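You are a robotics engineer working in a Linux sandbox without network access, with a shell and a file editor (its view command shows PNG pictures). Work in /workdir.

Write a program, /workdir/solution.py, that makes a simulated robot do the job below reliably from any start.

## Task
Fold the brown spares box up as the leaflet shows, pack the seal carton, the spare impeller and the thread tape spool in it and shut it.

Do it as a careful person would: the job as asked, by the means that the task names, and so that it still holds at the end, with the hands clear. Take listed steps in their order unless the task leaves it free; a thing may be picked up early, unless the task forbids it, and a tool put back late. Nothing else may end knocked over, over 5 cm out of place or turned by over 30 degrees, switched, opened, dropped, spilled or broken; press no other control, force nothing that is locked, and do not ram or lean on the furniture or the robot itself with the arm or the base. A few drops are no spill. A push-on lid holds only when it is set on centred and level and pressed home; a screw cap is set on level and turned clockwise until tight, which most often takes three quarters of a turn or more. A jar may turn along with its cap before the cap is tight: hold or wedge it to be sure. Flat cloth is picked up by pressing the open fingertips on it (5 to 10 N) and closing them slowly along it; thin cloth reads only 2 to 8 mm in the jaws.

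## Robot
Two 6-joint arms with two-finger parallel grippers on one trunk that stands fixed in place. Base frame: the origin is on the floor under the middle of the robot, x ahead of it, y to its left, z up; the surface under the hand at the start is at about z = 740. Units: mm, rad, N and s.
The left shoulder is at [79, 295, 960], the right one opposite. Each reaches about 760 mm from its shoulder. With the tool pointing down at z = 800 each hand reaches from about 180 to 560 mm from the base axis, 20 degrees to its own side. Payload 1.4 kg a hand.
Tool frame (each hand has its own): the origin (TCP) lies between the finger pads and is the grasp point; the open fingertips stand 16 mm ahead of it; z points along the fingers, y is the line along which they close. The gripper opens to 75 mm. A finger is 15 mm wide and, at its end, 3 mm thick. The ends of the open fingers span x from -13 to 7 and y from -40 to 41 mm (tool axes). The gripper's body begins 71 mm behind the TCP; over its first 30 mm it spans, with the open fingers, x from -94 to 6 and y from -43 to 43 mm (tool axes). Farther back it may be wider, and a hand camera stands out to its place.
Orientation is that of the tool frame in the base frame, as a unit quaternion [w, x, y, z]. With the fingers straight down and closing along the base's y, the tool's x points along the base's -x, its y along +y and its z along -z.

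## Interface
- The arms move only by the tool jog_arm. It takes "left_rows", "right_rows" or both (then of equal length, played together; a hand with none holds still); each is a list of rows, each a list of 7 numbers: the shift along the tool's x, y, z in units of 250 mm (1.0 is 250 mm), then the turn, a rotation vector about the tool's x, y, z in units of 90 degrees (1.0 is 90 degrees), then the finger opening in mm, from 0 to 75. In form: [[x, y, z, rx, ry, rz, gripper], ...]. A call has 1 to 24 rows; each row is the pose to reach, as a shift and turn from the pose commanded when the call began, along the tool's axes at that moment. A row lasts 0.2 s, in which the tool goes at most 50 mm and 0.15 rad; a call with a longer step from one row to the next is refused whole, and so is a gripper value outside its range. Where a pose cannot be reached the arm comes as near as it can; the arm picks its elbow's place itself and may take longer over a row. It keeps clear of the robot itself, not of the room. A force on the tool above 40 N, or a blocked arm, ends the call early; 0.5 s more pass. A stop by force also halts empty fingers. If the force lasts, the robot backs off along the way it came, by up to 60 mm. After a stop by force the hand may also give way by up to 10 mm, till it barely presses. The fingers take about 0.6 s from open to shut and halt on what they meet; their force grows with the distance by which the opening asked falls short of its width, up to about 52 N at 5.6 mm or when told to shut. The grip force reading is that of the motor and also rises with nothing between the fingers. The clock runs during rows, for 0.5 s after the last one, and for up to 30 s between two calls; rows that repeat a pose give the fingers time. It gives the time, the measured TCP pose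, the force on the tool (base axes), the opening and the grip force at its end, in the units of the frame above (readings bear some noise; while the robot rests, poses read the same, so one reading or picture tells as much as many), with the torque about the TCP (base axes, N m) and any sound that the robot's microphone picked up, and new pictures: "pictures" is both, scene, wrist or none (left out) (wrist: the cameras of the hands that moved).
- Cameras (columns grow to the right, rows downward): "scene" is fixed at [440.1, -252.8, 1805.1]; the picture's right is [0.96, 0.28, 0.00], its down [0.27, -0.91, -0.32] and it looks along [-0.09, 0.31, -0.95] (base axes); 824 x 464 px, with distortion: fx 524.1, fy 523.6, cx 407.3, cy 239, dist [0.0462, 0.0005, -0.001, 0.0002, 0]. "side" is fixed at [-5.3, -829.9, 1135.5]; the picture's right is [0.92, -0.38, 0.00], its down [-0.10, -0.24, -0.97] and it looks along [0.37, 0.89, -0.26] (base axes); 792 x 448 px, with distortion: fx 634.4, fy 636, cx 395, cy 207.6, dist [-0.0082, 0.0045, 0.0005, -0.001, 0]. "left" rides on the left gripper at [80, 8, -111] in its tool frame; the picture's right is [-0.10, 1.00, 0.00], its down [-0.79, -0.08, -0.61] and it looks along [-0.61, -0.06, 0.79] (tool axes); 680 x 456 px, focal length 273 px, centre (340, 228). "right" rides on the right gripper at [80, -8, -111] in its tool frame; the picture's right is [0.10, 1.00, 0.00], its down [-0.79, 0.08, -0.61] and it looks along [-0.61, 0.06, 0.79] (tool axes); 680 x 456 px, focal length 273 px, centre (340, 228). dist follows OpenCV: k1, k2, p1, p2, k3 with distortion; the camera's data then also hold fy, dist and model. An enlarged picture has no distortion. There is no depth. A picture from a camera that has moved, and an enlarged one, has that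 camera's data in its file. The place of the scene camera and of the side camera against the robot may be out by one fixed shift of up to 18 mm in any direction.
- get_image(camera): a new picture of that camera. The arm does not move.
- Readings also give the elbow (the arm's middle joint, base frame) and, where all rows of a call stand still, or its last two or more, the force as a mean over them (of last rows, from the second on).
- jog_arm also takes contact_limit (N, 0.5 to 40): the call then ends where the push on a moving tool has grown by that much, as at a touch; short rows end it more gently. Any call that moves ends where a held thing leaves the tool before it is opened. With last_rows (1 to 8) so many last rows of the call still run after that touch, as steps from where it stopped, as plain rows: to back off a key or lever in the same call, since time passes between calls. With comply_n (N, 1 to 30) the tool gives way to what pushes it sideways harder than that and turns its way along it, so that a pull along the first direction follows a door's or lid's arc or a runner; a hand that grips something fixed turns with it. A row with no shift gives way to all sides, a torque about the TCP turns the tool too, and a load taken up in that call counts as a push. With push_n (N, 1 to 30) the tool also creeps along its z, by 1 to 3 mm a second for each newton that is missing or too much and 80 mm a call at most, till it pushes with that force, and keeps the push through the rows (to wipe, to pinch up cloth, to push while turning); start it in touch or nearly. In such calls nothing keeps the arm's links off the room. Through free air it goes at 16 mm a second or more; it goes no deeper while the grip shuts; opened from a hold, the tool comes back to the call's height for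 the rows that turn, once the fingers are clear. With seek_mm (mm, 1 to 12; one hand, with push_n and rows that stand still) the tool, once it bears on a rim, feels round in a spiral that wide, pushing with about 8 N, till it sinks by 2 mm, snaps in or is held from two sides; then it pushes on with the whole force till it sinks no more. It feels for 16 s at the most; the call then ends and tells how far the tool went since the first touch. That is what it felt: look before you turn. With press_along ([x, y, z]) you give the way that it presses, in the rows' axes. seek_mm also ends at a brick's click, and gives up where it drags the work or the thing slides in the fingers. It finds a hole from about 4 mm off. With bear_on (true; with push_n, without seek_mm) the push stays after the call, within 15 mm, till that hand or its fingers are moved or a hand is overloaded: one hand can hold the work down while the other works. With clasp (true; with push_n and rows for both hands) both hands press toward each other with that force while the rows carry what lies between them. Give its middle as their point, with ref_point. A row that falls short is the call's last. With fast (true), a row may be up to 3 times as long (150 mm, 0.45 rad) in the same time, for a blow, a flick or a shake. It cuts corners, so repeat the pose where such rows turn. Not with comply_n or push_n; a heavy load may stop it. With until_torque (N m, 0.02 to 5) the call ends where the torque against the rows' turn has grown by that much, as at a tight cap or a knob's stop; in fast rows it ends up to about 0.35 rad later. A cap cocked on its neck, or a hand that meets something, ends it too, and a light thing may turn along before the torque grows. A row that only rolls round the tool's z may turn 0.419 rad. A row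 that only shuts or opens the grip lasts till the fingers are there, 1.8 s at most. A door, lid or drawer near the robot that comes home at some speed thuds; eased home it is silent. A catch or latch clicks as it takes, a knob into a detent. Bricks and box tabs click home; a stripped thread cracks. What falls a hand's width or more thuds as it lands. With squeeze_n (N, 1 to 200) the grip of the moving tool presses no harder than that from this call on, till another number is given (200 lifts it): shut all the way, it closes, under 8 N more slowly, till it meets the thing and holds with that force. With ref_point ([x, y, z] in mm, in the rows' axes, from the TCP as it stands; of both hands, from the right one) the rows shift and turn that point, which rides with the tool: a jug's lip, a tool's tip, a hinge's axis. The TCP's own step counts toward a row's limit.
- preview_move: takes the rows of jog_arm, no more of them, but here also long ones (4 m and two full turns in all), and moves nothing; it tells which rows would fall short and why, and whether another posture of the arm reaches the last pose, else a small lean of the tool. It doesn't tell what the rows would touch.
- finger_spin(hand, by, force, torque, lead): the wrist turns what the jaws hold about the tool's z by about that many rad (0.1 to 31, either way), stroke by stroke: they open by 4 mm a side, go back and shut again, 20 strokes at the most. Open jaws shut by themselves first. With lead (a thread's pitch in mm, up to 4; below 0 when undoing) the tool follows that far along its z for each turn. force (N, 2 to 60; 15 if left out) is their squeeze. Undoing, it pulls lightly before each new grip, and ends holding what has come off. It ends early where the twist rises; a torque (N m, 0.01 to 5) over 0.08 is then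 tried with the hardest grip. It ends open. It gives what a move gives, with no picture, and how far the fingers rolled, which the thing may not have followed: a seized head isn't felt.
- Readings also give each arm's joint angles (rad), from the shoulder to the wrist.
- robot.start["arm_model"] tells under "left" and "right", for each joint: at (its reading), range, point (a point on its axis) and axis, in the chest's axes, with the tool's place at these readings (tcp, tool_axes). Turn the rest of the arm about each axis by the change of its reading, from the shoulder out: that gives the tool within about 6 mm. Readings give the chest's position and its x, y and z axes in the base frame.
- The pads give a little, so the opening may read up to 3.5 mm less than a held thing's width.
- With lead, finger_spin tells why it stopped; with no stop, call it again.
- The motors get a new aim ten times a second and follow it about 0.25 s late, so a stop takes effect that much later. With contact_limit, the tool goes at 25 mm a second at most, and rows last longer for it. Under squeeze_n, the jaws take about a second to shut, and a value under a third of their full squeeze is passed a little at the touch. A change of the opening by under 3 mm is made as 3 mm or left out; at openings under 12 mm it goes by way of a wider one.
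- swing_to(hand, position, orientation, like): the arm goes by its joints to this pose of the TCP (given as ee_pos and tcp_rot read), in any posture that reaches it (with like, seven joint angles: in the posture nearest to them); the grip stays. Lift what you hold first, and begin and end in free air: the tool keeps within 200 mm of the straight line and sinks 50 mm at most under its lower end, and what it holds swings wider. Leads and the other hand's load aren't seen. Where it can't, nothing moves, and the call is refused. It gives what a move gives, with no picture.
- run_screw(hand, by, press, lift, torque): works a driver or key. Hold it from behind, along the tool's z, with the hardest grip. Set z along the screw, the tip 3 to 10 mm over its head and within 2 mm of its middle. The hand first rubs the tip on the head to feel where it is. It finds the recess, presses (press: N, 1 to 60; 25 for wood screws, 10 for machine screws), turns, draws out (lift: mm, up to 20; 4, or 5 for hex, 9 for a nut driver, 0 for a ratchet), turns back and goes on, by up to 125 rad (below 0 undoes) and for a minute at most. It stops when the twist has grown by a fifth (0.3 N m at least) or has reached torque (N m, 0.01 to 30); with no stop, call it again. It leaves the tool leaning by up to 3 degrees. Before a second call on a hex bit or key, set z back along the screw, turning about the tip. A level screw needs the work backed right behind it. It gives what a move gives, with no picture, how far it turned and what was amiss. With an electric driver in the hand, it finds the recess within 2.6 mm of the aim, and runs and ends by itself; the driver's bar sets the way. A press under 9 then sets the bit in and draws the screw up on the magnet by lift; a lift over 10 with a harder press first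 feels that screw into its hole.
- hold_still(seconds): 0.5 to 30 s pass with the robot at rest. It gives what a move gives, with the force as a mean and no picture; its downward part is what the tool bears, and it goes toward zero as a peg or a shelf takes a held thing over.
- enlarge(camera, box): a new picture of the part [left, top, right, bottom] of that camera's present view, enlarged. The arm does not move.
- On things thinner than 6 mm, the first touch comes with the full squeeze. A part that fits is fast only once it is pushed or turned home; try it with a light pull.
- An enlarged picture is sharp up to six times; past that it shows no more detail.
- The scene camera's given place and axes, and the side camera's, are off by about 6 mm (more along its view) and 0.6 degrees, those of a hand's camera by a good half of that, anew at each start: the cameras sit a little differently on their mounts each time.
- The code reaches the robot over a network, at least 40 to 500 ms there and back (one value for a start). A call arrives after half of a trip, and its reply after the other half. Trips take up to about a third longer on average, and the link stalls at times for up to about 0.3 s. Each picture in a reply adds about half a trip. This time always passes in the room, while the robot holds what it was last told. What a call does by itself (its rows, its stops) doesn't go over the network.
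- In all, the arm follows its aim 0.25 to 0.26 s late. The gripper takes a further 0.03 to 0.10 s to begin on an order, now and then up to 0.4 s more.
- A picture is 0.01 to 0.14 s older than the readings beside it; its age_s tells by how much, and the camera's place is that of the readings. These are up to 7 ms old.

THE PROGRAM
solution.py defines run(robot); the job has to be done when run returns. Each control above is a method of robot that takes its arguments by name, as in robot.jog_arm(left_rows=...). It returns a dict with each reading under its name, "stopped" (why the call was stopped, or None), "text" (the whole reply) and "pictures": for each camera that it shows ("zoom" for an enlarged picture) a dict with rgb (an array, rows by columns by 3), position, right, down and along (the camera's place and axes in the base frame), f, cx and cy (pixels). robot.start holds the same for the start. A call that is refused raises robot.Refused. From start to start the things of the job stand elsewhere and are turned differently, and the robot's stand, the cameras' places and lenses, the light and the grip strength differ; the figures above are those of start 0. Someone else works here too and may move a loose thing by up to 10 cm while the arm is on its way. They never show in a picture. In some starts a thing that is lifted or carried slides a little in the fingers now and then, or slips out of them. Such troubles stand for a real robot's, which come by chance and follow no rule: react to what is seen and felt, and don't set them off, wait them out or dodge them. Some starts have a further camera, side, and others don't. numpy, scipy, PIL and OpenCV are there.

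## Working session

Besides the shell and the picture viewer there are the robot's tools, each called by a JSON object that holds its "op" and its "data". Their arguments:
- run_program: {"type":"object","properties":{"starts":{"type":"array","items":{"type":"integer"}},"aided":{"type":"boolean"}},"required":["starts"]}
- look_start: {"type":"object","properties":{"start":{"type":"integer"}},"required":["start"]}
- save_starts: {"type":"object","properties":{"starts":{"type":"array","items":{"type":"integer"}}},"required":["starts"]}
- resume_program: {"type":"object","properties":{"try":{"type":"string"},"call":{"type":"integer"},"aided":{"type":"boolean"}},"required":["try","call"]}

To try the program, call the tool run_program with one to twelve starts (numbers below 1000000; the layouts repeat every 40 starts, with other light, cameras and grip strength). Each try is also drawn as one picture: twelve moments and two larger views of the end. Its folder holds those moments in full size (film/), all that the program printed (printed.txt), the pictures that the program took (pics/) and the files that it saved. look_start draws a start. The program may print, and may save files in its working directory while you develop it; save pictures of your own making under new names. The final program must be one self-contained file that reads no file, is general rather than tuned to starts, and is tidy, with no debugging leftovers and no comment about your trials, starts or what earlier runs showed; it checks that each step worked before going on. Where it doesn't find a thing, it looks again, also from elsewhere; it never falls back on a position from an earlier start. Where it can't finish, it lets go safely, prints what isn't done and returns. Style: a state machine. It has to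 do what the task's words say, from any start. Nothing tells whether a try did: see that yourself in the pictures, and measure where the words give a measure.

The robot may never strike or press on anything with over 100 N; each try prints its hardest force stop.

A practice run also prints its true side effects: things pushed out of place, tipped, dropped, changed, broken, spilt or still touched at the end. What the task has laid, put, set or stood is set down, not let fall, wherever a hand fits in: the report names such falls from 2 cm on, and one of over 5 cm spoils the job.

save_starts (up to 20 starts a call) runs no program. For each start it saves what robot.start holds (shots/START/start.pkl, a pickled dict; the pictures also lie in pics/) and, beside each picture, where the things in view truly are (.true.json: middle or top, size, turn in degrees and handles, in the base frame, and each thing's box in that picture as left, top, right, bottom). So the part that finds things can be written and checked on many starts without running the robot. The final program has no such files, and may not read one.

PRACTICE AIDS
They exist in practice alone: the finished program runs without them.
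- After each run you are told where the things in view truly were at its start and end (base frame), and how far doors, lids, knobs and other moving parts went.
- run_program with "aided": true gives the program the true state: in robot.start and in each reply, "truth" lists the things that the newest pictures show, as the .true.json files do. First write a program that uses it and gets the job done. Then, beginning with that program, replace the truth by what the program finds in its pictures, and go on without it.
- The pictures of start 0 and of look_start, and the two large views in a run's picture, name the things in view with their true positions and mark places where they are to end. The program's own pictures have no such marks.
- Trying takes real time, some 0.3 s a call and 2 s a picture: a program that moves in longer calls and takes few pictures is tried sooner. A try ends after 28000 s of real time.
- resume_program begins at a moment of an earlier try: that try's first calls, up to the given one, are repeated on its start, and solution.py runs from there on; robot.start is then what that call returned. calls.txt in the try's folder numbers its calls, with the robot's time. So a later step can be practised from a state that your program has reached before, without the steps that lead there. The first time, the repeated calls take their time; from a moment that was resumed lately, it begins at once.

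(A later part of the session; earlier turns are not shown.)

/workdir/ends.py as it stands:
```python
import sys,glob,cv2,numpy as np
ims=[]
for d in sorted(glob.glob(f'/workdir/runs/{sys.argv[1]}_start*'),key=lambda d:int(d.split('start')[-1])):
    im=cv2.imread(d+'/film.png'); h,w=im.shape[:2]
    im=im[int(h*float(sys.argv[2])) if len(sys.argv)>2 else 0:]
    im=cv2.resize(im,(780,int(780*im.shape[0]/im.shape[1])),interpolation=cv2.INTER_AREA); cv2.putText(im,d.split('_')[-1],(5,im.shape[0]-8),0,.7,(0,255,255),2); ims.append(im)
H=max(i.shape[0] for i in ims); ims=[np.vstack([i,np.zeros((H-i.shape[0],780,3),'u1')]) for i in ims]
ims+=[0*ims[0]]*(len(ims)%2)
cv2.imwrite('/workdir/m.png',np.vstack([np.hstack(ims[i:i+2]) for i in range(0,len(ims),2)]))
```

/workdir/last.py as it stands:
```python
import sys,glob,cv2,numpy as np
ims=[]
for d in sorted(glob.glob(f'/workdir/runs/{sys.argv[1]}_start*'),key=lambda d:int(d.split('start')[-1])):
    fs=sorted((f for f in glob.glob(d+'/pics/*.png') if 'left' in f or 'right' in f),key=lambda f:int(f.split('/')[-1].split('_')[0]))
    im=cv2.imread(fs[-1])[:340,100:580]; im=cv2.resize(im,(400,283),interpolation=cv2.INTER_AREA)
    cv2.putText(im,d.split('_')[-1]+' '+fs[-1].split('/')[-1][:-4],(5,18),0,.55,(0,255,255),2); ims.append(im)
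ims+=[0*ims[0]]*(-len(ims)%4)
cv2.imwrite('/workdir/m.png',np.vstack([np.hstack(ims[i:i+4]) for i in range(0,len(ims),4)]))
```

{"op": "run_program", "data": {"starts": [379,380,381,382,383,385,386,387,388,389], "aided": false}}

```text
start 379: the program ran to its end; ended at 1611 s after 650 calls; force stops 0; side effects: none; picture: runs/135_start379/film.png
truly, at the start (base frame, mm): brown spares box middle [459.0, 92.0, 741.0], turned 2.0 degrees; seal carton middle [427.0, -164.0, 752.0], turned -15.0 degrees; brown spares box inside top [459.0, 94.0, 743.0], turned 2.0 degrees; spare impeller middle [626.0, -105.0, 751.0], turned -11.0 degrees; thread tape spool middle [395.0, -289.0, 749.0], turned 159.0 degrees; brown spares box inner wall middle [463.0, -64.0, 741.0], turned to -0.0 degrees (shut 90.0, open 0.0); brown spares box left side middle [345.0, 89.0, 741.0], turned to -0.0 degrees (shut 90.0, open 0.0); brown spares box left front ear middle [348.0, -4.0, 741.0], turned to -0.0 degrees (shut 90.0, open 0.0); brown spares box left back ear middle [343.0, 182.0, 741.0], turned to 0.0 degrees (shut 90.0, open 0.0); brown spares box wall top middle [462.0, -33.0, 741.0], turned to -0.0 degrees (shut 90.0, open 0.0); brown spares box front wall middle [462.0, -2.0, 741.0], turned to -0.0 degrees (shut 90.0, open 0.0); brown spares box left lid wing middle [352.0, 275.0, 741.0], turned to 0.0 degrees (shut 90.0, open 0.0); brown spares box back wall middle [457.0, 186.0, 741.0], turned to -0.0 degrees (shut 90.0, open 0.0); brown spares box lid middle [454.0, 275.0, 741.0], turned to -0.0 degrees (shut 90.0, open 0.0); brown spares box right front ear middle [576.0, 2.0, 741.0], turned to -0.0 degrees (shut 90.0, open 0.0); brown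 spares box right side middle [573.0, 95.0, 741.0], turned to -0.0 degrees (shut 90.0, open 0.0)
truly, at the end (base frame, mm): brown spares box middle [421.0, 24.0, 741.0], turned -163.0 degrees; seal carton middle [471.0, 49.0, 755.0], turned 106.0 degrees; brown spares box inside top [421.0, 22.0, 743.0], turned -163.0 degrees; spare impeller middle [434.0, -2.0, 754.0], turned 168.0 degrees; thread tape spool middle [379.0, 23.0, 752.0], turned 68.0 degrees; brown spares box wall top middle [402.0, 85.0, 797.0], turned to 80.3 degrees (shut 90.0, open 0.0); brown spares box front wall middle [401.0, 88.0, 769.0], turned to 89.6 degrees (shut 90.0, open 0.0); brown spares box right front ear middle [348.0, 68.0, 769.0], turned to 89.6 degrees (shut 90.0, open 0.0)
truly, parts that move: brown spares box inner wall turns from 90 (shut) to 0 (open) degrees: -0 at the start, -0 to 109.8 on the way, 98.9 at the end; brown spares box left side turns from 90 (shut) to 0 (open) degrees: -0 at the start, -0 to 146.5 on the way, 89 at the end; brown spares box left front ear turns from 90 (shut) to 0 (open) degrees: -0 at the start, -23.8 to 148.9 on the way, 89.6 at the end; brown spares box left back ear turns from 90 (shut) to 0 (open) degrees: 0 at the start, -24 to 147.7 on the way, 90 at the end; brown spares box wall top turns from 90 (shut) to 0 (open) degrees: -0 at the start, -1.2 to 97.5 on the way, 80.3 at the end; brown spares box front wall turns from 90 (shut) to 0 (open) degrees: -0 at the start, -1.7 to 90.4 on the way, 89.6 at the end; brown spares box left lid wing turns from 90 (shut) to 0 (open) degrees: 0 at the start, 0 to 148.5 on the way, 87.7 at the end; brown spares box back wall turns from 90 (shut) to 0 (open) degrees: -0 at the start, -1.2 to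 90.4 on the way, 87.8 at the end
While packing the parts: the spare impeller has been moved.
The box is folded, packed and shut.

start 380: the program ran to its end; ended at 1757 s after 755 calls; force stops 0; side effects: none; picture: runs/135_start380/film.png
truly, at the start (base frame, mm): brown spares box middle [404.0, 52.0, 741.0], turned -30.0 degrees; seal carton middle [444.0, -282.0, 752.0], turned -57.0 degrees; brown spares box inside top [404.0, 54.0, 743.0], turned -30.0 degrees; spare impeller middle [439.0, -189.0, 751.0], turned -46.0 degrees; thread tape spool middle [626.0, -231.0, 749.0], turned 117.0 degrees; brown spares box left side middle [305.0, 110.0, 741.0], turned to -0.0 degrees (shut 90.0, open 0.0); brown spares box left back ear middle [352.0, 190.0, 741.0], turned to 0.0 degrees (shut 90.0, open 0.0); brown spares box left front ear middle [258.0, 30.0, 741.0], turned to -0.0 degrees (shut 90.0, open 0.0); brown spares box back wall middle [451.0, 134.0, 741.0], turned to -0.0 degrees (shut 90.0, open 0.0); brown spares box front wall middle [356.0, -29.0, 741.0], turned to -0.0 degrees (shut 90.0, open 0.0); brown spares box inner wall middle [325.0, -82.0, 741.0], turned to -0.0 degrees (shut 90.0, open 0.0); brown spares box wall top middle [340.0, -56.0, 741.0], turned to -0.0 degrees (shut 90.0, open 0.0); brown spares box right front ear middle [455.0, -85.0, 741.0], turned to -0.0 degrees (shut 90.0, open 0.0); brown spares box left lid wing middle [410.0, 265.0, 741.0], turned to 0.0 degrees (shut 90.0, open 0.0); brown spares box lid middle [497.0, 210.0, 741.0], turned to -0.0 degrees (shut 90.0, open 0.0); brown spares box right side middle [502.0, -6.0, 741.0], turned to -0.0 degrees (shut 90.0, open 0.0)
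truly, at the end (base frame, mm): brown spares box middle [415.0, -22.0, 741.0], turned -170.0 degrees; seal carton middle [467.0, -4.0, 755.0], turned 101.0 degrees; brown spares box inside top [415.0, -24.0, 743.0], turned -170.0 degrees; spare impeller middle [425.0, -38.0, 754.0], turned -6.0 degrees; thread tape spool middle [361.0, -16.0, 752.0], turned -53.0 degrees; brown spares box right back ear middle [369.0, -94.0, 769.0], turned to 89.6 degrees (shut 90.0, open 0.0)
truly, parts that move: brown spares box left side turns from 90 (shut) to 0 (open) degrees: -0 at the start, -0 to 146.1 on the way, 89.6 at the end; brown spares box left back ear turns from 90 (shut) to 0 (open) degrees: 0 at the start, -22.7 to 147.5 on the way, 89.6 at the end; brown spares box left front ear turns from 90 (shut) to 0 (open) degrees: -0 at the start, -22.5 to 148.5 on the way, 89.6 at the end; brown spares box back wall turns from 90 (shut) to 0 (open) degrees: -0 at the start, -1.2 to 90.4 on the way, 89.3 at the end; brown spares box front wall turns from 90 (shut) to 0 (open) degrees: -0 at the start, -1.5 to 90.5 on the way, 89.6 at the end; brown spares box inner wall turns from 90 (shut) to 0 (open) degrees: -0 at the start, -0 to 109.3 on the way, 101 at the end; brown spares box wall top turns from 90 (shut) to 0 (open) degrees: -0 at the start, -1.7 to 97.3 on the way, 78.1 at the end; brown spares box right front ear turns from 90 (shut) to 0 (open) degrees: -0 at the start, -24.8 to 147.2 on the way, 89.6 at the end
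While standing the sides up: the box does not look as expected.
The box is folded, packed and shut.

start 381: the program ran to its end; ended at 1454 s after 603 calls; force stops 0; side effects: none; picture: runs/135_start381/film.png
truly, at the start (base frame, mm): brown spares box middle [356.0, 90.0, 741.0], turned -17.0 degrees; seal carton middle [531.0, -127.0, 752.0], turned 56.0 degrees; brown spares box inside top [357.0, 91.0, 743.0], turned -17.0 degrees; spare impeller middle [320.0, -154.0, 751.0], turned -41.0 degrees; thread tape spool middle [411.0, -160.0, 749.0], turned -79.0 degrees; brown spares box left side middle [247.0, 122.0, 741.0], turned to -0.0 degrees (shut 90.0, open 0.0); brown spares box left front ear middle [221.0, 34.0, 741.0], turned to -0.0 degrees (shut 90.0, open 0.0); brown spares box left back ear middle [274.0, 211.0, 741.0], turned to 0.0 degrees (shut 90.0, open 0.0); brown spares box front wall middle [329.0, -1.0, 741.0], turned to -0.0 degrees (shut 90.0, open 0.0); brown spares box wall top middle [321.0, -30.0, 741.0], turned to -0.0 degrees (shut 90.0, open 0.0); brown spares box back wall middle [383.0, 180.0, 741.0], turned to -0.0 degrees (shut 90.0, open 0.0); brown spares box inner wall middle [312.0, -59.0, 741.0], turned to -0.0 degrees (shut 90.0, open 0.0); brown spares box left lid wing middle [312.0, 297.0, 741.0], turned to 0.0 degrees (shut 90.0, open 0.0); brown spares box right side middle [466.0, 57.0, 741.0], turned to -0.0 degrees (shut 90.0, open 0.0); brown spares box right front ear middle [439.0, -32.0, 741.0], turned to -0.0 degrees (shut 90.0, open 0.0); brown spares box lid middle [409.0, 265.0, 741.0], turned to -0.0 degrees (shut 90.0, open 0.0)
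truly, at the end (base frame, mm): brown spares box middle [469.0, 198.0, 741.0], turned 10.0 degrees; seal carton middle [419.0, 179.0, 755.0], turned 99.0 degrees; brown spares box inside top [469.0, 199.0, 743.0], turned 10.0 degrees; spare impeller middle [460.0, 226.0, 754.0], turned 45.0 degrees; thread tape spool middle [518.0, 201.0, 752.0], turned 145.0 degrees; brown spares box left back ear middle [401.0, 250.0, 769.0], turned to 89.5 degrees (shut 90.0, open 0.0); brown spares box back wall middle [457.0, 264.0, 769.0], turned to 87.8 degrees (shut 90.0, open 0.0); brown spares box left lid wing middle [387.0, 188.0, 774.0], turned to 88.8 degrees (shut 90.0, open 0.0); brown spares box left side middle [384.0, 182.0, 769.0], turned to 89.7 degrees (shut 90.0, open 0.0); brown spares box lid middle [468.0, 205.0, 795.0], turned to 93.8 degrees (shut 90.0, open 0.0); brown spares box left front ear middle [424.0, 125.0, 769.0], turned to 89.6 degrees (shut 90.0, open 0.0); brown spares box right lid wing middle [549.0, 217.0, 774.0], turned to 89.1 degrees (shut 90.0, open 0.0); brown spares box wall top middle [480.0, 135.0, 797.0], turned to 80.6 degrees (shut 90.0, open 0.0); brown spares box lid flap middle [479.0, 143.0, 770.0], turned to 86.0 degrees (shut 90.0, open 0.0); brown spares box right side middle [554.0, 213.0, 769.0], turned to 89.7 degrees (shut 90.0, open 0.0); brown spares box inner wall middle [479.0, 139.0, 770.0], turned to 98.6 degrees (shut 90.0, open 0.0)
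truly, parts that move: brown spares box left side turns from 90 (shut) to 0 (open) degrees: -0 at the start, -0 to 146.4 on the way, 89.7 at the end; brown spares box left front ear turns from 90 (shut) to 0 (open) degrees: -0 at the start, -23.6 to 148.1 on the way, 89.6 at the end; brown spares box left back ear turns from 90 (shut) to 0 (open) degrees: 0 at the start, -23.8 to 147.8 on the way, 89.5 at the end; brown spares box front wall turns from 90 (shut) to 0 (open) degrees: -0 at the start, -1.1 to 90.5 on the way, 89.6 at the end; brown spares box wall top turns from 90 (shut) to 0 (open) degrees: -0 at the start, -1.6 to 97.9 on the way, 80.6 at the end; brown spares box back wall turns from 90 (shut) to 0 (open) degrees: -0 at the start, -1.2 to 90.4 on the way, 87.8 at the end; brown spares box inner wall turns from 90 (shut) to 0 (open) degrees: -0 at the start, -0.2 to 109.5 on the way, 98.6 at the end; brown spares box left lid wing turns from 90 (shut) to 0 (open) degrees: 0 at the start, 0 to 149.1 on the way, 88.8 at the end
While standing the sides up: the box does not look as expected.
The box is folded, packed and shut.

start 382: the program ran to its end; ended at 1470 s after 605 calls; force stops 0; side effects: none; picture: runs/135_start382/film.png
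truly, at the start (base frame, mm): brown spares box middle [375.0, 21.0, 741.0], turned 53.0 degrees; seal carton middle [209.0, -237.0, 752.0], turned 107.0 degrees; brown spares box inside top [373.0, 22.0, 743.0], turned 53.0 degrees; spare impeller middle [352.0, -373.0, 751.0], turned -49.0 degrees; thread tape spool middle [541.0, -218.0, 749.0], turned 7.0 degrees; brown spares box back wall middle [299.0, 77.0, 741.0], turned to -0.0 degrees (shut 90.0, open 0.0); brown spares box left back ear middle [232.0, -16.0, 741.0], turned to 0.0 degrees (shut 90.0, open 0.0); brown spares box left side middle [306.0, -71.0, 741.0], turned to -0.0 degrees (shut 90.0, open 0.0); brown spares box left lid wing middle [164.0, 50.0, 741.0], turned to 0.0 degrees (shut 90.0, open 0.0); brown spares box lid middle [228.0, 130.0, 741.0], turned to -0.0 degrees (shut 90.0, open 0.0); brown spares box right back ear middle [368.0, 167.0, 741.0], turned to 0.0 degrees (shut 90.0, open 0.0); brown spares box left front ear middle [381.0, -126.0, 741.0], turned to -0.0 degrees (shut 90.0, open 0.0); brown spares box front wall middle [450.0, -36.0, 741.0], turned to -0.0 degrees (shut 90.0, open 0.0); brown spares box right side middle [443.0, 112.0, 741.0], turned to -0.0 degrees (shut 90.0, open 0.0); brown spares box right lid wing middle [286.0, 214.0, 741.0], turned to 0.0 degrees (shut 90.0, open 0.0); brown spares box lid flap middle [160.0, 180.0, 741.0], turned to 0.0 degrees (shut 90.0, open 0.0)
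truly, at the end (base frame, mm): brown spares box middle [372.0, 41.0, 741.0], turned -10.0 degrees; seal carton middle [318.0, 42.0, 755.0], turned -100.0 degrees; brown spares box inside top [373.0, 43.0, 743.0], turned -10.0 degrees; spare impeller middle [372.0, 63.0, 754.0], turned 50.0 degrees; thread tape spool middle [411.0, 25.0, 752.0], turned -1.0 degrees; brown spares box left back ear middle [327.0, 113.0, 769.0], turned to 89.5 degrees (shut 90.0, open 0.0); brown spares box back wall middle [384.0, 108.0, 769.0], turned to 87.8 degrees (shut 90.0, open 0.0); brown spares box left lid wing middle [292.0, 60.0, 774.0], turned to 88.9 degrees (shut 90.0, open 0.0); brown spares box left side middle [287.0, 56.0, 769.0], turned to 89.7 degrees (shut 90.0, open 0.0); brown spares box right back ear middle [440.0, 94.0, 769.0], turned to 89.5 degrees (shut 90.0, open 0.0); brown spares box lid middle [374.0, 48.0, 794.0], turned to 94.2 degrees (shut 90.0, open 0.0)
truly, parts that move: brown spares box back wall turns from 90 (shut) to 0 (open) degrees: -0 at the start, -1.9 to 90.4 on the way, 87.8 at the end; brown spares box left back ear turns from 90 (shut) to 0 (open) degrees: 0 at the start, -22.1 to 147.4 on the way, 89.5 at the end; brown spares box left side turns from 90 (shut) to 0 (open) degrees: -0 at the start, -0 to 145.9 on the way, 89.7 at the end; brown spares box left lid wing turns from 90 (shut) to 0 (open) degrees: 0 at the start, 0 to 149.2 on the way, 88.9 at the end; brown spares box lid turns from 90 (shut) to 0 (open) degrees: -0 at the start, -1.9 to 94.2 on the way, 94.2 at the end; brown spares box right back ear turns from 90 (shut) to 0 (open) degrees: 0 at the start, -26.8 to 146.6 on the way, 89.5 at the end; brown spares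 box left front ear turns from 90 (shut) to 0 (open) degrees: -0 at the start, -21.8 to 147.4 on the way, 89.6 at the end; brown spares box front wall turns from 90 (shut) to 0 (open) degrees: -0 at the start, -0.4 to 90.4 on the way, 89.6 at the end
The box is folded, packed and shut.

start 383: the program ran to its end; ended at 1880 s after 679 calls; force stops 0; side effects: none; picture: runs/135_start383/film.png
truly, at the start (base frame, mm): brown spares box middle [446.0, 151.0, 741.0], turned -26.0 degrees; seal carton middle [529.0, -99.0, 752.0], turned -119.0 degrees; brown spares box inside top [447.0, 153.0, 743.0], turned -26.0 degrees; spare impeller middle [600.0, 1.0, 751.0], turned -1.0 degrees; thread tape spool middle [344.0, -114.0, 749.0], turned 172.0 degrees; brown spares box left side middle [343.0, 201.0, 741.0], turned to -0.0 degrees (shut 90.0, open 0.0); brown spares box left front ear middle [303.0, 118.0, 741.0], turned to -0.0 degrees (shut 90.0, open 0.0); brown spares box left back ear middle [384.0, 284.0, 741.0], turned to 0.0 degrees (shut 90.0, open 0.0); brown spares box front wall middle [405.0, 67.0, 741.0], turned to -0.0 degrees (shut 90.0, open 0.0); brown spares box back wall middle [487.0, 236.0, 741.0], turned to -0.0 degrees (shut 90.0, open 0.0); brown spares box inner wall middle [378.0, 11.0, 741.0], turned to -0.0 degrees (shut 90.0, open 0.0); brown spares box wall top middle [392.0, 39.0, 741.0], turned to -0.0 degrees (shut 90.0, open 0.0); brown spares box left lid wing middle [435.0, 364.0, 741.0], turned to 0.0 degrees (shut 90.0, open 0.0); brown spares box lid middle [526.0, 317.0, 741.0], turned to -0.0 degrees (shut 90.0, open 0.0); brown spares box right side middle [549.0, 102.0, 741.0], turned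 to -0.0 degrees (shut 90.0, open 0.0); brown spares box right front ear middle [508.0, 19.0, 741.0], turned to -0.0 degrees (shut 90.0, open 0.0)
truly, at the end (base frame, mm): brown spares box middle [450.0, 219.0, 741.0], turned 5.0 degrees; seal carton middle [402.0, 201.0, 755.0], turned -85.0 degrees; brown spares box inside top [450.0, 221.0, 743.0], turned 5.0 degrees; spare impeller middle [444.0, 238.0, 754.0], turned 4.0 degrees; thread tape spool middle [495.0, 212.0, 752.0], turned 163.0 degrees; brown spares box left back ear middle [387.0, 277.0, 769.0], turned to 89.5 degrees (shut 90.0, open 0.0); brown spares box back wall middle [444.0, 286.0, 769.0], turned to 87.9 degrees (shut 90.0, open 0.0); brown spares box left lid wing middle [368.0, 216.0, 773.0], turned to 88.6 degrees (shut 90.0, open 0.0); brown spares box left side middle [364.0, 211.0, 769.0], turned to 89.8 degrees (shut 90.0, open 0.0); brown spares box lid middle [450.0, 226.0, 794.0], turned to 94.9 degrees (shut 90.0, open 0.0); brown spares box right back ear middle [501.0, 287.0, 769.0], turned to 89.5 degrees (shut 90.0, open 0.0); brown spares box left front ear middle [399.0, 150.0, 769.0], turned to 89.6 degrees (shut 90.0, open 0.0); brown spares box wall top middle [456.0, 156.0, 797.0], turned to 80.0 degrees (shut 90.0, open 0.0); brown spares box right lid wing middle [532.0, 232.0, 773.0], turned to 89.1 degrees (shut 90.0, open 0.0); brown spares box lid flap middle [455.0, 164.0, 768.0], turned to 84.9 degrees (shut 90.0, open 0.0); brown spares box inner wall middle [456.0, 159.0, 771.0], turned to 99.1 degrees (shut 90.0, open 0.0)
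truly, parts that move: brown spares box left side turns from 90 (shut) to 0 (open) degrees: -0 at the start, -0 to 146.7 on the way, 89.8 at the end; brown spares box left front ear turns from 90 (shut) to 0 (open) degrees: -0 at the start, -24.3 to 147.6 on the way, 89.6 at the end; brown spares box left back ear turns from 90 (shut) to 0 (open) degrees: 0 at the start, -24.6 to 147.6 on the way, 89.5 at the end; brown spares box front wall turns from 90 (shut) to 0 (open) degrees: -0 at the start, -1.2 to 90.5 on the way, 89.6 at the end; brown spares box back wall turns from 90 (shut) to 0 (open) degrees: -0 at the start, -1.4 to 90.4 on the way, 87.9 at the end; brown spares box inner wall turns from 90 (shut) to 0 (open) degrees: -0 at the start, -0 to 109.6 on the way, 99.1 at the end; brown spares box wall top turns from 90 (shut) to 0 (open) degrees: -0 at the start, -1.3 to 97.7 on the way, 80 at the end; brown spares box left lid wing turns from 90 (shut) to 0 (open) degrees: 0 at the start, 0 to 148.9 on the way, 88.6 at the end
While standing the sides up: the box does not look as expected.
While packing the parts: the seal carton has slipped out of the fingers.
The box is folded, packed and shut.

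start 385: the program ran to its end; ended at 1685 s after 627 calls; force stops 0; side effects: none; picture: runs/135_start385/film.png
truly, at the start (base frame, mm): brown spares box middle [368.0, 178.0, 741.0], turned -23.0 degrees; seal carton middle [419.0, -62.0, 752.0], turned -112.0 degrees; brown spares box inside top [368.0, 180.0, 743.0], turned -23.0 degrees; spare impeller middle [338.0, -80.0, 751.0], turned 173.0 degrees; thread tape spool middle [380.0, -208.0, 749.0], turned -115.0 degrees; brown spares box inner wall middle [307.0, 35.0, 741.0], turned to -0.0 degrees (shut 90.0, open 0.0); brown spares box wall top middle [319.0, 63.0, 741.0], turned to -0.0 degrees (shut 90.0, open 0.0); brown spares box left side middle [262.0, 223.0, 741.0], turned to -0.0 degrees (shut 90.0, open 0.0); brown spares box left front ear middle [226.0, 138.0, 741.0], turned to -0.0 degrees (shut 90.0, open 0.0); brown spares box front wall middle [331.0, 92.0, 741.0], turned to -0.0 degrees (shut 90.0, open 0.0); brown spares box right front ear middle [436.0, 49.0, 741.0], turned to -0.0 degrees (shut 90.0, open 0.0); brown spares box left back ear middle [299.0, 308.0, 741.0], turned to 0.0 degrees (shut 90.0, open 0.0); brown spares box back wall middle [404.0, 265.0, 741.0], turned to -0.0 degrees (shut 90.0, open 0.0); brown spares box right side middle [473.0, 134.0, 741.0], turned to -0.0 degrees (shut 90.0, open 0.0); brown spares box right back ear middle [509.0, 219.0, 741.0], turned to 0.0 degrees (shut 90.0, open 0.0); brown spares box left lid wing middle [346.0, 390.0, 741.0], turned to 0.0 degrees (shut 90.0, open 0.0)
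truly, at the end (base frame, mm): brown spares box middle [389.0, -5.0, 741.0], turned -169.0 degrees; seal carton middle [437.0, 14.0, 755.0], turned -78.0 degrees; brown spares box inside top [390.0, -6.0, 743.0], turned -169.0 degrees; spare impeller middle [402.0, -34.0, 754.0], turned 49.0 degrees; thread tape spool middle [347.0, 0.0, 752.0], turned -14.0 degrees
truly, parts that move: brown spares box inner wall turns from 90 (shut) to 0 (open) degrees: -0 at the start, -0 to 109.5 on the way, 99.2 at the end; brown spares box wall top turns from 90 (shut) to 0 (open) degrees: -0 at the start, -1.3 to 97.4 on the way, 80 at the end; brown spares box left side turns from 90 (shut) to 0 (open) degrees: -0 at the start, -0 to 146.7 on the way, 88.7 at the end; brown spares box left front ear turns from 90 (shut) to 0 (open) degrees: -0 at the start, -24.3 to 147.6 on the way, 89.6 at the end; brown spares box front wall turns from 90 (shut) to 0 (open) degrees: -0 at the start, -1.1 to 90.5 on the way, 89.6 at the end; brown spares box right front ear turns from 90 (shut) to 0 (open) degrees: -0 at the start, -31.5 to 148.2 on the way, 89.6 at the end; brown spares box left back ear turns from 90 (shut) to 0 (open) degrees: 0 at the start, -24.6 to 147.7 on the way, 89.5 at the end; brown spares box back wall turns from 90 (shut) to 0 (open) degrees: -0 at the start, -1.4 to 90.4 on the way, 87.8 at the end
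While standing the sides up: the box does not look as expected.
The box is folded, packed and shut.

start 386: the program ran to its end; ended at 1699 s after 633 calls; force stops 0; side effects: none; picture: runs/135_start386/film.png
truly, at the start (base frame, mm): brown spares box middle [429.0, 34.0, 741.0], turned 32.0 degrees; seal carton middle [426.0, -248.0, 752.0], turned -145.0 degrees; brown spares box inside top [428.0, 35.0, 743.0], turned 32.0 degrees; spare impeller middle [584.0, -271.0, 751.0], turned -156.0 degrees; thread tape spool middle [306.0, -141.0, 749.0], turned 119.0 degrees; brown spares box left back ear middle [283.0, 52.0, 741.0], turned to 0.0 degrees (shut 90.0, open 0.0); brown spares box left side middle [332.0, -27.0, 741.0], turned to -0.0 degrees (shut 90.0, open 0.0); brown spares box left lid wing middle [244.0, 138.0, 741.0], turned to 0.0 degrees (shut 90.0, open 0.0); brown spares box back wall middle [379.0, 114.0, 741.0], turned to -0.0 degrees (shut 90.0, open 0.0); brown spares box lid middle [332.0, 189.0, 741.0], turned to -0.0 degrees (shut 90.0, open 0.0); brown spares box left front ear middle [381.0, -105.0, 741.0], turned to -0.0 degrees (shut 90.0, open 0.0); brown spares box front wall middle [478.0, -47.0, 741.0], turned to -0.0 degrees (shut 90.0, open 0.0); brown spares box lid flap middle [288.0, 261.0, 741.0], turned to -0.0 degrees (shut 90.0, open 0.0); brown spares box right back ear middle [477.0, 172.0, 741.0], turned to 0.0 degrees (shut 90.0, open 0.0); brown spares box wall top middle [495.0, -73.0, 741.0], turned to -0.0 degrees (shut 90.0, open 0.0); brown spares box right lid wing middle [418.0, 246.0, 741.0], turned to 0.0 degrees (shut 90.0, open 0.0)
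truly, at the end (base frame, mm): brown spares box middle [369.0, 39.0, 741.0], turned -7.0 degrees; seal carton middle [313.0, 34.0, 755.0], turned -97.0 degrees; brown spares box inside top [369.0, 41.0, 743.0], turned -7.0 degrees; spare impeller middle [365.0, 68.0, 754.0], turned -177.0 degrees; thread tape spool middle [408.0, 16.0, 752.0], turned 102.0 degrees; brown spares box left back ear middle [320.0, 109.0, 769.0], turned to 89.5 degrees (shut 90.0, open 0.0); brown spares box back wall middle [377.0, 107.0, 769.0], turned to 87.8 degrees (shut 90.0, open 0.0); brown spares box left lid wing middle [288.0, 54.0, 774.0], turned to 88.4 degrees (shut 90.0, open 0.0); brown spares box right back ear middle [433.0, 96.0, 769.0], turned to 89.5 degrees (shut 90.0, open 0.0); brown spares box left side middle [283.0, 50.0, 769.0], turned to 89.7 degrees (shut 90.0, open 0.0)
truly, parts that move: brown spares box left back ear turns from 90 (shut) to 0 (open) degrees: 0 at the start, -21.3 to 147.9 on the way, 89.5 at the end; brown spares box left side turns from 90 (shut) to 0 (open) degrees: -0 at the start, -0 to 145.5 on the way, 89.7 at the end; brown spares box left lid wing turns from 90 (shut) to 0 (open) degrees: 0 at the start, 0 to 148.5 on the way, 88.4 at the end; brown spares box back wall turns from 90 (shut) to 0 (open) degrees: -0 at the start, -2.7 to 90.4 on the way, 87.8 at the end; brown spares box lid turns from 90 (shut) to 0 (open) degrees: -0 at the start, -2 to 94.3 on the way, 94.3 at the end; brown spares box left front ear turns from 90 (shut) to 0 (open) degrees: -0 at the start, -21 to 148.1 on the way, 89.6 at the end; brown spares box front wall turns from 90 (shut) to 0 (open) degrees: -0 at the start, -3.1 to 90.5 on the way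, 89.6 at the end; brown spares box lid flap turns from 90 (shut) to 0 (open) degrees: -0 at the start, -0 to 120.4 on the way, 85.5 at the end
While packing the parts: the thread tape spool is not where it was.
The box is folded, packed and shut.

start 387: the program ran to its end; ended at 46 s after 25 calls; force stops 0; side effects: none; picture: runs/135_start387/film.png
truly, at the start (base frame, mm): brown spares box middle [356.0, 301.0, 741.0], turned -19.0 degrees; seal carton middle [328.0, -12.0, 752.0], turned 31.0 degrees; brown spares box inside top [357.0, 302.0, 743.0], turned -19.0 degrees; spare impeller middle [425.0, -43.0, 751.0], turned -162.0 degrees; thread tape spool middle [535.0, 109.0, 749.0], turned 55.0 degrees; brown spares box inner wall middle [305.0, 154.0, 741.0], turned to -0.0 degrees (shut 90.0, open 0.0); brown spares box front wall middle [325.0, 212.0, 741.0], turned to -0.0 degrees (shut 90.0, open 0.0); brown spares box wall top middle [315.0, 183.0, 741.0], turned to -0.0 degrees (shut 90.0, open 0.0); brown spares box left front ear middle [218.0, 251.0, 741.0], turned to -0.0 degrees (shut 90.0, open 0.0); brown spares box left side middle [248.0, 338.0, 741.0], turned to -0.0 degrees (shut 90.0, open 0.0); brown spares box right front ear middle [434.0, 176.0, 741.0], turned to -0.0 degrees (shut 90.0, open 0.0); brown spares box back wall middle [387.0, 390.0, 741.0], turned to -0.0 degrees (shut 90.0, open 0.0); brown spares box right side middle [464.0, 263.0, 741.0], turned to -0.0 degrees (shut 90.0, open 0.0); brown spares box left back ear middle [279.0, 426.0, 741.0], turned to 0.0 degrees (shut 90.0, open 0.0); brown spares box right back ear middle [494.0, 351.0, 741.0], turned to 0.0 degrees (shut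 90.0, open 0.0); brown spares box lid middle [416.0, 474.0, 741.0], turned to -0.0 degrees (shut 90.0, open 0.0)
truly, at the end (base frame, mm): brown spares box middle [356.0, 301.0, 741.0], turned -19.0 degrees; seal carton middle [328.0, -12.0, 752.0], turned 31.0 degrees; brown spares box inside top [357.0, 302.0, 743.0], turned -19.0 degrees; spare impeller middle [425.0, -43.0, 751.0], turned -162.0 degrees; thread tape spool middle [535.0, 109.0, 749.0], turned 55.0 degrees; brown spares box left back ear middle [279.0, 426.0, 741.0], turned to 0.0 degrees (shut 90.0, open 0.0); brown spares box left lid wing middle [320.0, 510.0, 741.0], turned to 0.0 degrees (shut 90.0, open 0.0); brown spares box left side middle [248.0, 338.0, 741.0], turned to -0.0 degrees (shut 90.0, open 0.0); brown spares box back wall middle [387.0, 390.0, 741.0], turned to -0.0 degrees (shut 90.0, open 0.0); brown spares box lid middle [416.0, 474.0, 741.0], turned to -0.0 degrees (shut 90.0, open 0.0); brown spares box left front ear middle [218.0, 251.0, 741.0], turned to -0.0 degrees (shut 90.0, open 0.0); brown spares box lid flap middle [444.0, 554.0, 741.0], turned to -0.0 degrees (shut 90.0, open 0.0); brown spares box front wall middle [325.0, 212.0, 741.0], turned to -0.0 degrees (shut 90.0, open 0.0); brown spares box right lid wing middle [514.0, 443.0, 741.0], turned to 0.0 degrees (shut 90.0, open 0.0); brown spares box right back ear middle [494.0, 351.0, 741.0], turned to 0.0 degrees (shut 90.0, open 0.0); brown spares box wall top middle [315.0, 183.0, 741.0], turned to -0.0 degrees (shut 90.0, open 0.0)
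truly, parts that move: brown spares box inner wall turns from 90 (shut) to 0 (open) degrees: -0 at the start, -0 to -0 on the way, -0 at the end; brown spares box front wall turns from 90 (shut) to 0 (open) degrees: -0 at the start, -0 to -0 on the way, -0 at the end; brown spares box wall top turns from 90 (shut) to 0 (open) degrees: -0 at the start, -0 to -0 on the way, -0 at the end; brown spares box left front ear turns from 90 (shut) to 0 (open) degrees: -0 at the start, -0 to -0 on the way, -0 at the end; brown spares box left side turns from 90 (shut) to 0 (open) degrees: -0 at the start, -0 to -0 on the way, -0 at the end; brown spares box right front ear turns from 90 (shut) to 0 (open) degrees: -0 at the start, -0 to -0 on the way, -0 at the end; brown spares box back wall turns from 90 (shut) to 0 (open) degrees: -0 at the start, -0 to -0 on the way, -0 at the end; brown spares box right side turns from 90 (shut) to 0 (open) degrees: -0 at the start, -0 to -0 on the way, -0 at the end
While finding the blank and the parts: the blank is not to be seen.
While finding the blank and the parts: the blank is not to be seen.
While finding the blank and the parts: the blank is not to be seen.
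While finding the blank and the parts: the blank is not to be seen.
While finding the blank and the parts: the blank is not to be seen.
While finding the blank and the parts: the blank is not to be seen.
While finding the blank and the parts: the blank is not to be seen.
While finding the blank and the parts: the blank is not to be seen.
While finding the blank and the parts: the blank is not to be seen.
While finding the blank and the parts: the blank is not to be seen.
While finding the blank and the parts: the blank is not to be seen.
While finding the blank and the parts: the blank is not to be seen.
While finding the blank and the parts: the blank is not to be seen.
While finding the blank and the parts: the blank is not to be seen.
While finding the blank and the parts: the blank is not to be seen.
While finding the blank and the parts: the blank is not to be seen.
While finding the blank and the parts: the blank is not to be seen.
While finding the blank and the parts: the blank is not to be seen.
While finding the blank and the parts: the blank is not to be seen.
While finding the blank and the parts: the blank is not to be seen.
Not done: finding the blank and the parts; standing the sides up; turning the back ears in; turning the front ears in; rolling the front wall over the ears; raising the back wall; folding the wings and the flap; packing the parts; shutting the lid

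start 388: the program ran to its end; ended at 1530 s after 624 calls; force stops 0; side effects: none; picture: runs/135_start388/film.png
truly, at the start (base frame, mm): brown spares box middle [459.0, 97.0, 741.0], turned -169.0 degrees; seal carton middle [373.0, -238.0, 752.0], turned -49.0 degrees; brown spares box inside top [460.0, 96.0, 743.0], turned -169.0 degrees; spare impeller middle [699.0, -93.0, 751.0], turned 86.0 degrees; thread tape spool middle [667.0, -221.0, 749.0], turned -90.0 degrees; brown spares box right lid wing middle [393.0, -104.0, 741.0], turned to 0.0 degrees (shut 90.0, open 0.0); brown spares box right front ear middle [330.0, 167.0, 741.0], turned to -0.0 degrees (shut 90.0, open 0.0); brown spares box right side middle [347.0, 76.0, 741.0], turned to -0.0 degrees (shut 90.0, open 0.0); brown spares box lid flap middle [509.0, -166.0, 741.0], turned to -0.0 degrees (shut 90.0, open 0.0); brown spares box right back ear middle [365.0, -15.0, 741.0], turned to 0.0 degrees (shut 90.0, open 0.0); brown spares box front wall middle [442.0, 190.0, 741.0], turned to -0.0 degrees (shut 90.0, open 0.0); brown spares box wall top middle [436.0, 220.0, 741.0], turned to -0.0 degrees (shut 90.0, open 0.0); brown spares box lid middle [493.0, -83.0, 741.0], turned to -0.0 degrees (shut 90.0, open 0.0); brown spares box inner wall middle [431.0, 250.0, 741.0], turned to -0.0 degrees (shut 90.0, open 0.0); brown spares box back wall middle [477.0, 5.0, 741.0], turned to -0.0 degrees (shut 90.0, open 0.0); brown spares box left front ear middle [554.0, 210.0, 741.0], turned to -0.0 degrees (shut 90.0, open 0.0)
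truly, at the end (base frame, mm): brown spares box middle [402.0, -21.0, 741.0], turned -13.0 degrees; seal carton middle [348.0, -18.0, 755.0], turned -105.0 degrees; brown spares box inside top [402.0, -19.0, 743.0], turned -13.0 degrees; spare impeller middle [404.0, 8.0, 754.0], turned -68.0 degrees; thread tape spool middle [442.0, -43.0, 752.0], turned -31.0 degrees; brown spares box wall top middle [387.0, -83.0, 797.0], turned to 79.7 degrees (shut 90.0, open 0.0)
truly, parts that move: brown spares box right lid wing turns from 90 (shut) to 0 (open) degrees: 0 at the start, 0 to 149.2 on the way, 88.9 at the end; brown spares box right front ear turns from 90 (shut) to 0 (open) degrees: -0 at the start, -24.4 to 147.2 on the way, 89.6 at the end; brown spares box right side turns from 90 (shut) to 0 (open) degrees: -0 at the start, -0 to 146.7 on the way, 89.4 at the end; brown spares box lid flap turns from 90 (shut) to 0 (open) degrees: -0 at the start, -0 to 121.2 on the way, 85.6 at the end; brown spares box right back ear turns from 90 (shut) to 0 (open) degrees: 0 at the start, -24.6 to 147.7 on the way, 90 at the end; brown spares box front wall turns from 90 (shut) to 0 (open) degrees: -0 at the start, -1.4 to 90.5 on the way, 89.6 at the end; brown spares box wall top turns from 90 (shut) to 0 (open) degrees: -0 at the start, -1.5 to 98 on the way, 79.7 at the end; brown spares box lid turns from 90 (shut) to 0 (open) degrees: -0 at the start, -2.5 to 94.2 on the way, 94.2 at the end
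While packing the parts: the spare impeller has been moved.
The box is folded, packed and shut.

start 389: the program ran to its end; ended at 1783 s after 639 calls; force stops 0; side effects: none; picture: runs/135_start389/film.png
truly, at the start (base frame, mm): brown spares box middle [522.0, 209.0, 741.0], turned -172.0 degrees; seal carton middle [505.0, -199.0, 752.0], turned -45.0 degrees; brown spares box inside top [522.0, 207.0, 743.0], turned -172.0 degrees; spare impeller middle [391.0, -98.0, 751.0], turned -19.0 degrees; thread tape spool middle [367.0, 20.0, 749.0], turned -147.0 degrees; brown spares box right back ear middle [422.0, 101.0, 741.0], turned to 0.0 degrees (shut 90.0, open 0.0); brown spares box right side middle [409.0, 192.0, 741.0], turned to -0.0 degrees (shut 90.0, open 0.0); brown spares box right front ear middle [395.0, 284.0, 741.0], turned to -0.0 degrees (shut 90.0, open 0.0); brown spares box right lid wing middle [447.0, 10.0, 741.0], turned to 0.0 degrees (shut 90.0, open 0.0); brown spares box back wall middle [535.0, 115.0, 741.0], turned to -0.0 degrees (shut 90.0, open 0.0); brown spares box lid middle [548.0, 27.0, 741.0], turned to -0.0 degrees (shut 90.0, open 0.0); brown spares box front wall middle [508.0, 302.0, 741.0], turned to -0.0 degrees (shut 90.0, open 0.0); brown spares box wall top middle [504.0, 333.0, 741.0], turned to -0.0 degrees (shut 90.0, open 0.0); brown spares box inner wall middle [499.0, 363.0, 741.0], turned to -0.0 degrees (shut 90.0, open 0.0); brown spares box lid flap middle [560.0, -56.0, 741.0], turned to -0.0 degrees (shut 90.0, open 0.0); brown spares box left back ear middle [648.0, 134.0, 741.0], turned to 0.0 degrees (shut 90.0, open 0.0)
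truly, at the end (base frame, mm): brown spares box middle [422.0, 0.0, 741.0], turned -169.0 degrees; seal carton middle [471.0, 18.0, 755.0], turned 99.0 degrees; brown spares box inside top [423.0, -2.0, 743.0], turned -169.0 degrees; spare impeller middle [432.0, -28.0, 754.0], turned -111.0 degrees; thread tape spool middle [379.0, 4.0, 752.0], turned 100.0 degrees; brown spares box wall top middle [410.0, 62.0, 797.0], turned to 81.0 degrees (shut 90.0, open 0.0)
truly, parts that move: brown spares box right back ear turns from 90 (shut) to 0 (open) degrees: 0 at the start, -21.4 to 147.6 on the way, 89.5 at the end; brown spares box right side turns from 90 (shut) to 0 (open) degrees: -0 at the start, -0 to 145.6 on the way, 89.7 at the end; brown spares box right front ear turns from 90 (shut) to 0 (open) degrees: -0 at the start, -21.2 to 147.1 on the way, 89.6 at the end; brown spares box right lid wing turns from 90 (shut) to 0 (open) degrees: 0 at the start, 0 to 148.9 on the way, 88.7 at the end; brown spares box back wall turns from 90 (shut) to 0 (open) degrees: -0 at the start, -1.2 to 90.4 on the way, 87.8 at the end; brown spares box lid turns from 90 (shut) to 0 (open) degrees: -0 at the start, -4.5 to 94 on the way, 94 at the end; brown spares box front wall turns from 90 (shut) to 0 (open) degrees: -0 at the start, -0.5 to 90.4 on the way, 89.6 at the end; brown spares box wall top turns from 90 (shut) to 0 (open) degrees: -0 at the start, -1.1 to 98 on the way, 81 at the end
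The box is folded, packed and shut.
```

```bash
cd /workdir; sed -n '/^class Scout/,/    def spot_parts/p' solution.py; grep -n -A45 "def find_blank" solution.py | head -80; sed -n '/    def viewpoints/,/    def count_packed/p' solution.py; sed -n '/^class View/,/^class Belief/p' solution.py | head -70; ls runs/135_start387/pics | head -8; python last.py 135 >/dev/null; python ends.py 135 .62
```

```text
class Scout:
    """Finds the bench and what is on it."""

    def __init__(self, rig):
        self.rig, self.belief = rig, rig.belief
        self.bench, self.parts = None, [Impeller(), Carton(), Spool()]

    def survey(self):
        for hand in HANDS:
            self.rig.park(hand)
        self.belief.forget()
        view = self.rig.overview()
        self.belief.x[Belief.BOX] = 440, 100, 0
        if not self.belief.find_box(view, (220, 360, np.pi), (20, 8, 3)):
            raise Trouble('the blank is not to be seen')
        self.map_bench(view)
        for hand in HANDS:      # the hands' cameras also tell how the scene camera is off
            any(self.belief.explain([glance]) > .8 for glance in self.box_views(hand))
            self.rig.park(hand)
        view = self.rig.overview()
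        if not self.belief.see_box(view):
            raise Trouble('the cameras do not agree on where the blank is')
        self.map_bench(view)
        for part in self.parts:
            self.locate(part)

    def map_bench(self, view):
        ring = self.belief.box()[1] + np.vstack([circle(radius, 0, 120) for radius in (190, 240, 290)])
        colour = bench_colour(view, self.belief, ring)
        leaflet = self.rig.obstacles['leaflet'] = find_leaflet(view, self.belief, colour)
        view.hide(leaflet[::3], *self.belief.camera(view), 20)
        evidence, glance = bench_evidence(view, self.belief, colour), self.rig.glance('right')
        glance.hide(leaflet, *self.belief.camera(glance), 20)
        from_hand = bench_evidence(glance, self.belief, bench_colour(glance, self.belief, GROUND[evidence > 0]))
        self.bench = find_bench(evidence, from_hand)
        self.bench[1, 1] = max(self.bench[1, 1] - 30, self.rig.REST['left'][0][1] + 85)
        walls = shell([*self.bench[0] - 20, BENCH], [*self.bench[1] + 10, BENCH + 360], 14)
        self.rig.obstacles['walls'] = walls[(walls[:, :2] > self.bench[1] + 9).any(1)]
        self.spot_parts(view)

    def walls_in_front(self, view, camera):
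        """Where a picture shows the outsides of the box's panels."""
        (R, t), walls = self.belief.box(), np.zeros_like(view.hidden)
        for name, (Rp, tp) in panel_poses(self.belief.angles()).items():
            if (camera[0] - t - R @ tp) @ R @ Rp[:, 2] < 0:
                corners = (np.insert(PANELS[name][3], 2, 0, axis=1) @ Rp.T + tp) @ R.T + t
                cv2.fillPoly(walls, [view.pixels(corners, *camera).clip(-3e3, 3e3).astype('i4')], 1)
        return walls > 0

    def masks(self, view, camera):
        """Where a picture has each part's colours, and where a part might be behind something."""
        view.hide(self.rig.obstacles['leaflet'], *camera, 20)
        masks = [part.coloured(view) & (view.hidden == 0) for part in self.parts]
        return masks, np.any([*masks, view.hidden > 0, self.walls_in_front(view, camera)], 0)

    def surer_than(self, part):
        """The parts whose colours are harder to mistake; a lamp's glare on one of them may look like this part."""
        return self.parts[:self.parts.index(part)]

    def sight(self, part, view, higher):
        """A part's place as seen by a camera that is higher than believed, or None."""
        place, axes = self.belief.camera(view)
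        camera = place + higher * Z, axes
        masks, screened = self.masks(view, camera)
        return part.find(view, camera, self.bench, masks[self.parts.index(part)], screened, self.surer_than(part))

    def spot_parts(self, view):
    def viewpoints(self, hand, target):
        """Takes a hand to one pose after the other from which its camera sees a point of the bench."""
        chain = self.rig.arms[hand].chain
        self.rig.park(other(hand))
        for swerve, back, up in ((0, 60, 160), (40, 110, 150), (-40, 110, 150), (0, 220, 200), (0, 60, 230)):
            away = (chain.foot - target) * [1, 1, 0]
            back, away = max(back, np.linalg.norm(away) - 430), turn(Z, rad(swerve)) @ unit(away)
            tip, R = (target + back * away) * [1, 1, 0] + (BENCH + up) * Z, upright(away, np.clip((back - 130) / 8, 0, 20))
            q = self.rig.solve(hand, tip, R, .05)
            if q is not None and self.rig.clearance(hand, q, 75, self.rig.surroundings(hand)) > 30:
                with suppress(Trouble):
                    self.rig.travel(hand, tip, R, 75)
                    yield self.rig.glance(hand)

    def nearer_hand(self, point):
        return min(HANDS, key=lambda hand: np.linalg.norm(self.rig.arms[hand].chain.foot - point))

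    def box_views(self, hand):
        R, t = self.belief.box()
        return self.viewpoints(hand, t + 30 * R[:, 1])

    def look_round(self, outcomes):
        """Finds the box and the angles of its creases anew, from above and from both sides."""
        bent = {name: angle for name, angle in self.belief.angles().items()
                if abs(angle) > 8 or any(name in known for known in outcomes)}
        guesses, views = [{**bent, **outcome} for outcome in ({}, *outcomes)], [self.rig.overview()]
        self.belief.box_nudged()
        self.belief.explain(views, guesses)
        for hand in HANDS:
            views += islice(self.box_views(hand), 1)
        self.belief.box_nudged(2, 1)
        if self.belief.explain(views, guesses, 1) < .5:
            self.belief.doubt_calibration()
            raise Trouble('the box is not to be made out')

    def count_packed(self):
class View:
    """One picture with its camera's data."""

    BY_SHELF = 2    # in the map of what is hidden; all else that hides is 1

    def __init__(self, picture, camera):
        self.camera, self.rgb = camera, picture['rgb']
        axes = np.array([picture['right'], picture['down'], picture['along']], float)
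        self.axes, self.place = Rotation.from_matrix(axes).as_matrix(), np.array(picture['position'], float)
        self.focal = np.array([picture['f'], picture.get('fy', picture['f'])])
        self.centre = np.array([picture['cx'], picture['cy']]) - 0.5
        self.lens = picture.get('dist')
        smooth = cv2.GaussianBlur(self.rgb.astype('f4'), (0, 0), 0.8)
        smooth *= self.white_balance(smooth)
        self.brown = smooth[..., 0] - smooth[..., 2]
        tint = np.log(smooth + 6)
        self.red, self.light, self.blue = tint[..., 0] - tint[..., 1], tint[..., 1], tint[..., 2] - tint[..., 1]
        self.card = np.where(self.red < .45, np.clip((self.red - self.blue - .26) / .08, -1, 1), -1)
        self.hidden = np.zeros(self.rgb.shape[:2], 'u1')

    def white_balance(self, rgb):
        """The gains that make the gripper, or in the scene picture the trunk's shelf, as grey as they are."""
        height, width = rgb.shape[:2]
        grey = rgb[int(.78 * height):int(.95 * height), int(.35 * width):int(.65 * width)].reshape(-1, 3)
        if self.camera not in HANDS:
            shelf = np.mgrid[0:130:4, -300:300:4, SHELF_TOP:SHELF_TOP + 1].reshape(3, -1).T
            u, v = self.pixels(shelf, self.place, self.axes).astype(int).T
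            shown = (u >= 0) & (u < width) & (v >= 0) & (v < height)
            grey = rgb[v[shown], u[shown]]
        return np.median((grey[:, 1:2] + 1) / (grey + 1), 0) * (1.01, 1, 1.015) if len(grey) > 100 else 1

    def pixels(self, points, place, axes):
        d = (points - place) @ axes.T
        ab = d[..., :2] / np.maximum(d[..., 2:], 1)
        if self.lens is not None:
            k, r2, a, b = self.lens, (ab ** 2).sum(-1, keepdims=True), ab[..., :1], ab[..., 1:]
            ab = ab * (1 + k[0] * r2 + k[1] * r2 * r2) + np.concatenate(
                [2 * k[2] * a * b + k[3] * (r2 + 2 * a * a), k[2] * (r2 + 2 * b * b) + 2 * k[3] * a * b], -1)
        return ab * self.focal + self.centre

    def hide(self, points, place, axes, radius):
        """Marks what balls about these points cover."""
        depth = (points - place) @ axes[2]
        near = depth > 20
        for (u, v), d in zip(self.pixels(points[near], place, axes).clip(-9e3, 9e3), depth[near]):
            cv2.circle(self.hidden, (int(u), int(v)), int(self.focal[0] * radius / d) + 2, 1, -1)

    def hide_hull(self, points, place, axes):
        hull = cv2.convexHull(self.pixels(points, place, axes).clip(-3e3, 3e3).astype('i4'))
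        cv2.fillConvexPoly(self.hidden, hull, 1)
        cv2.polylines(self.hidden, [hull], True, 1, 12)

    def hide_shelf(self, place, axes):
        """Marks what the shelf of the robot's trunk covers."""
        pixels = np.moveaxis(np.indices(self.hidden.shape)[::-1], 0, -1)
        for height in (SHELF_BOTTOM, SHELF_TOP):
            if place[2] > height:
                spots = self.on_plane(pixels, height, place, axes)
                self.hidden[(spots[..., 0] < SHELF_FRONT) & (abs(spots[..., 1]) < SHELF_END)] = self.BY_SHELF

    def on_plane(self, pixels, height, place, axes):
        """Where the rays through these pixels meet a level plane."""
        ab = (np.asarray(pixels, float) - self.centre) / self.focal
        if self.lens is not None:
            bulge = self.lens[0] * (ab ** 2).sum(-1, keepdims=True)
            ab = ab / (1 + bulge / (1 + 2 * bulge))
        rays = ab @ axes[:2] + axes[2]
        return place + rays * (height - place[2]) / np.minimum(rays[..., 2:], -1e-3)

    def match(self, evidence, inside, outside, near, reach, steps, place, axes):
000_left.json
000_left.png
000_right.json
000_right.png
000_scene.json
000_scene.png
000_side.json
000_side.png
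```

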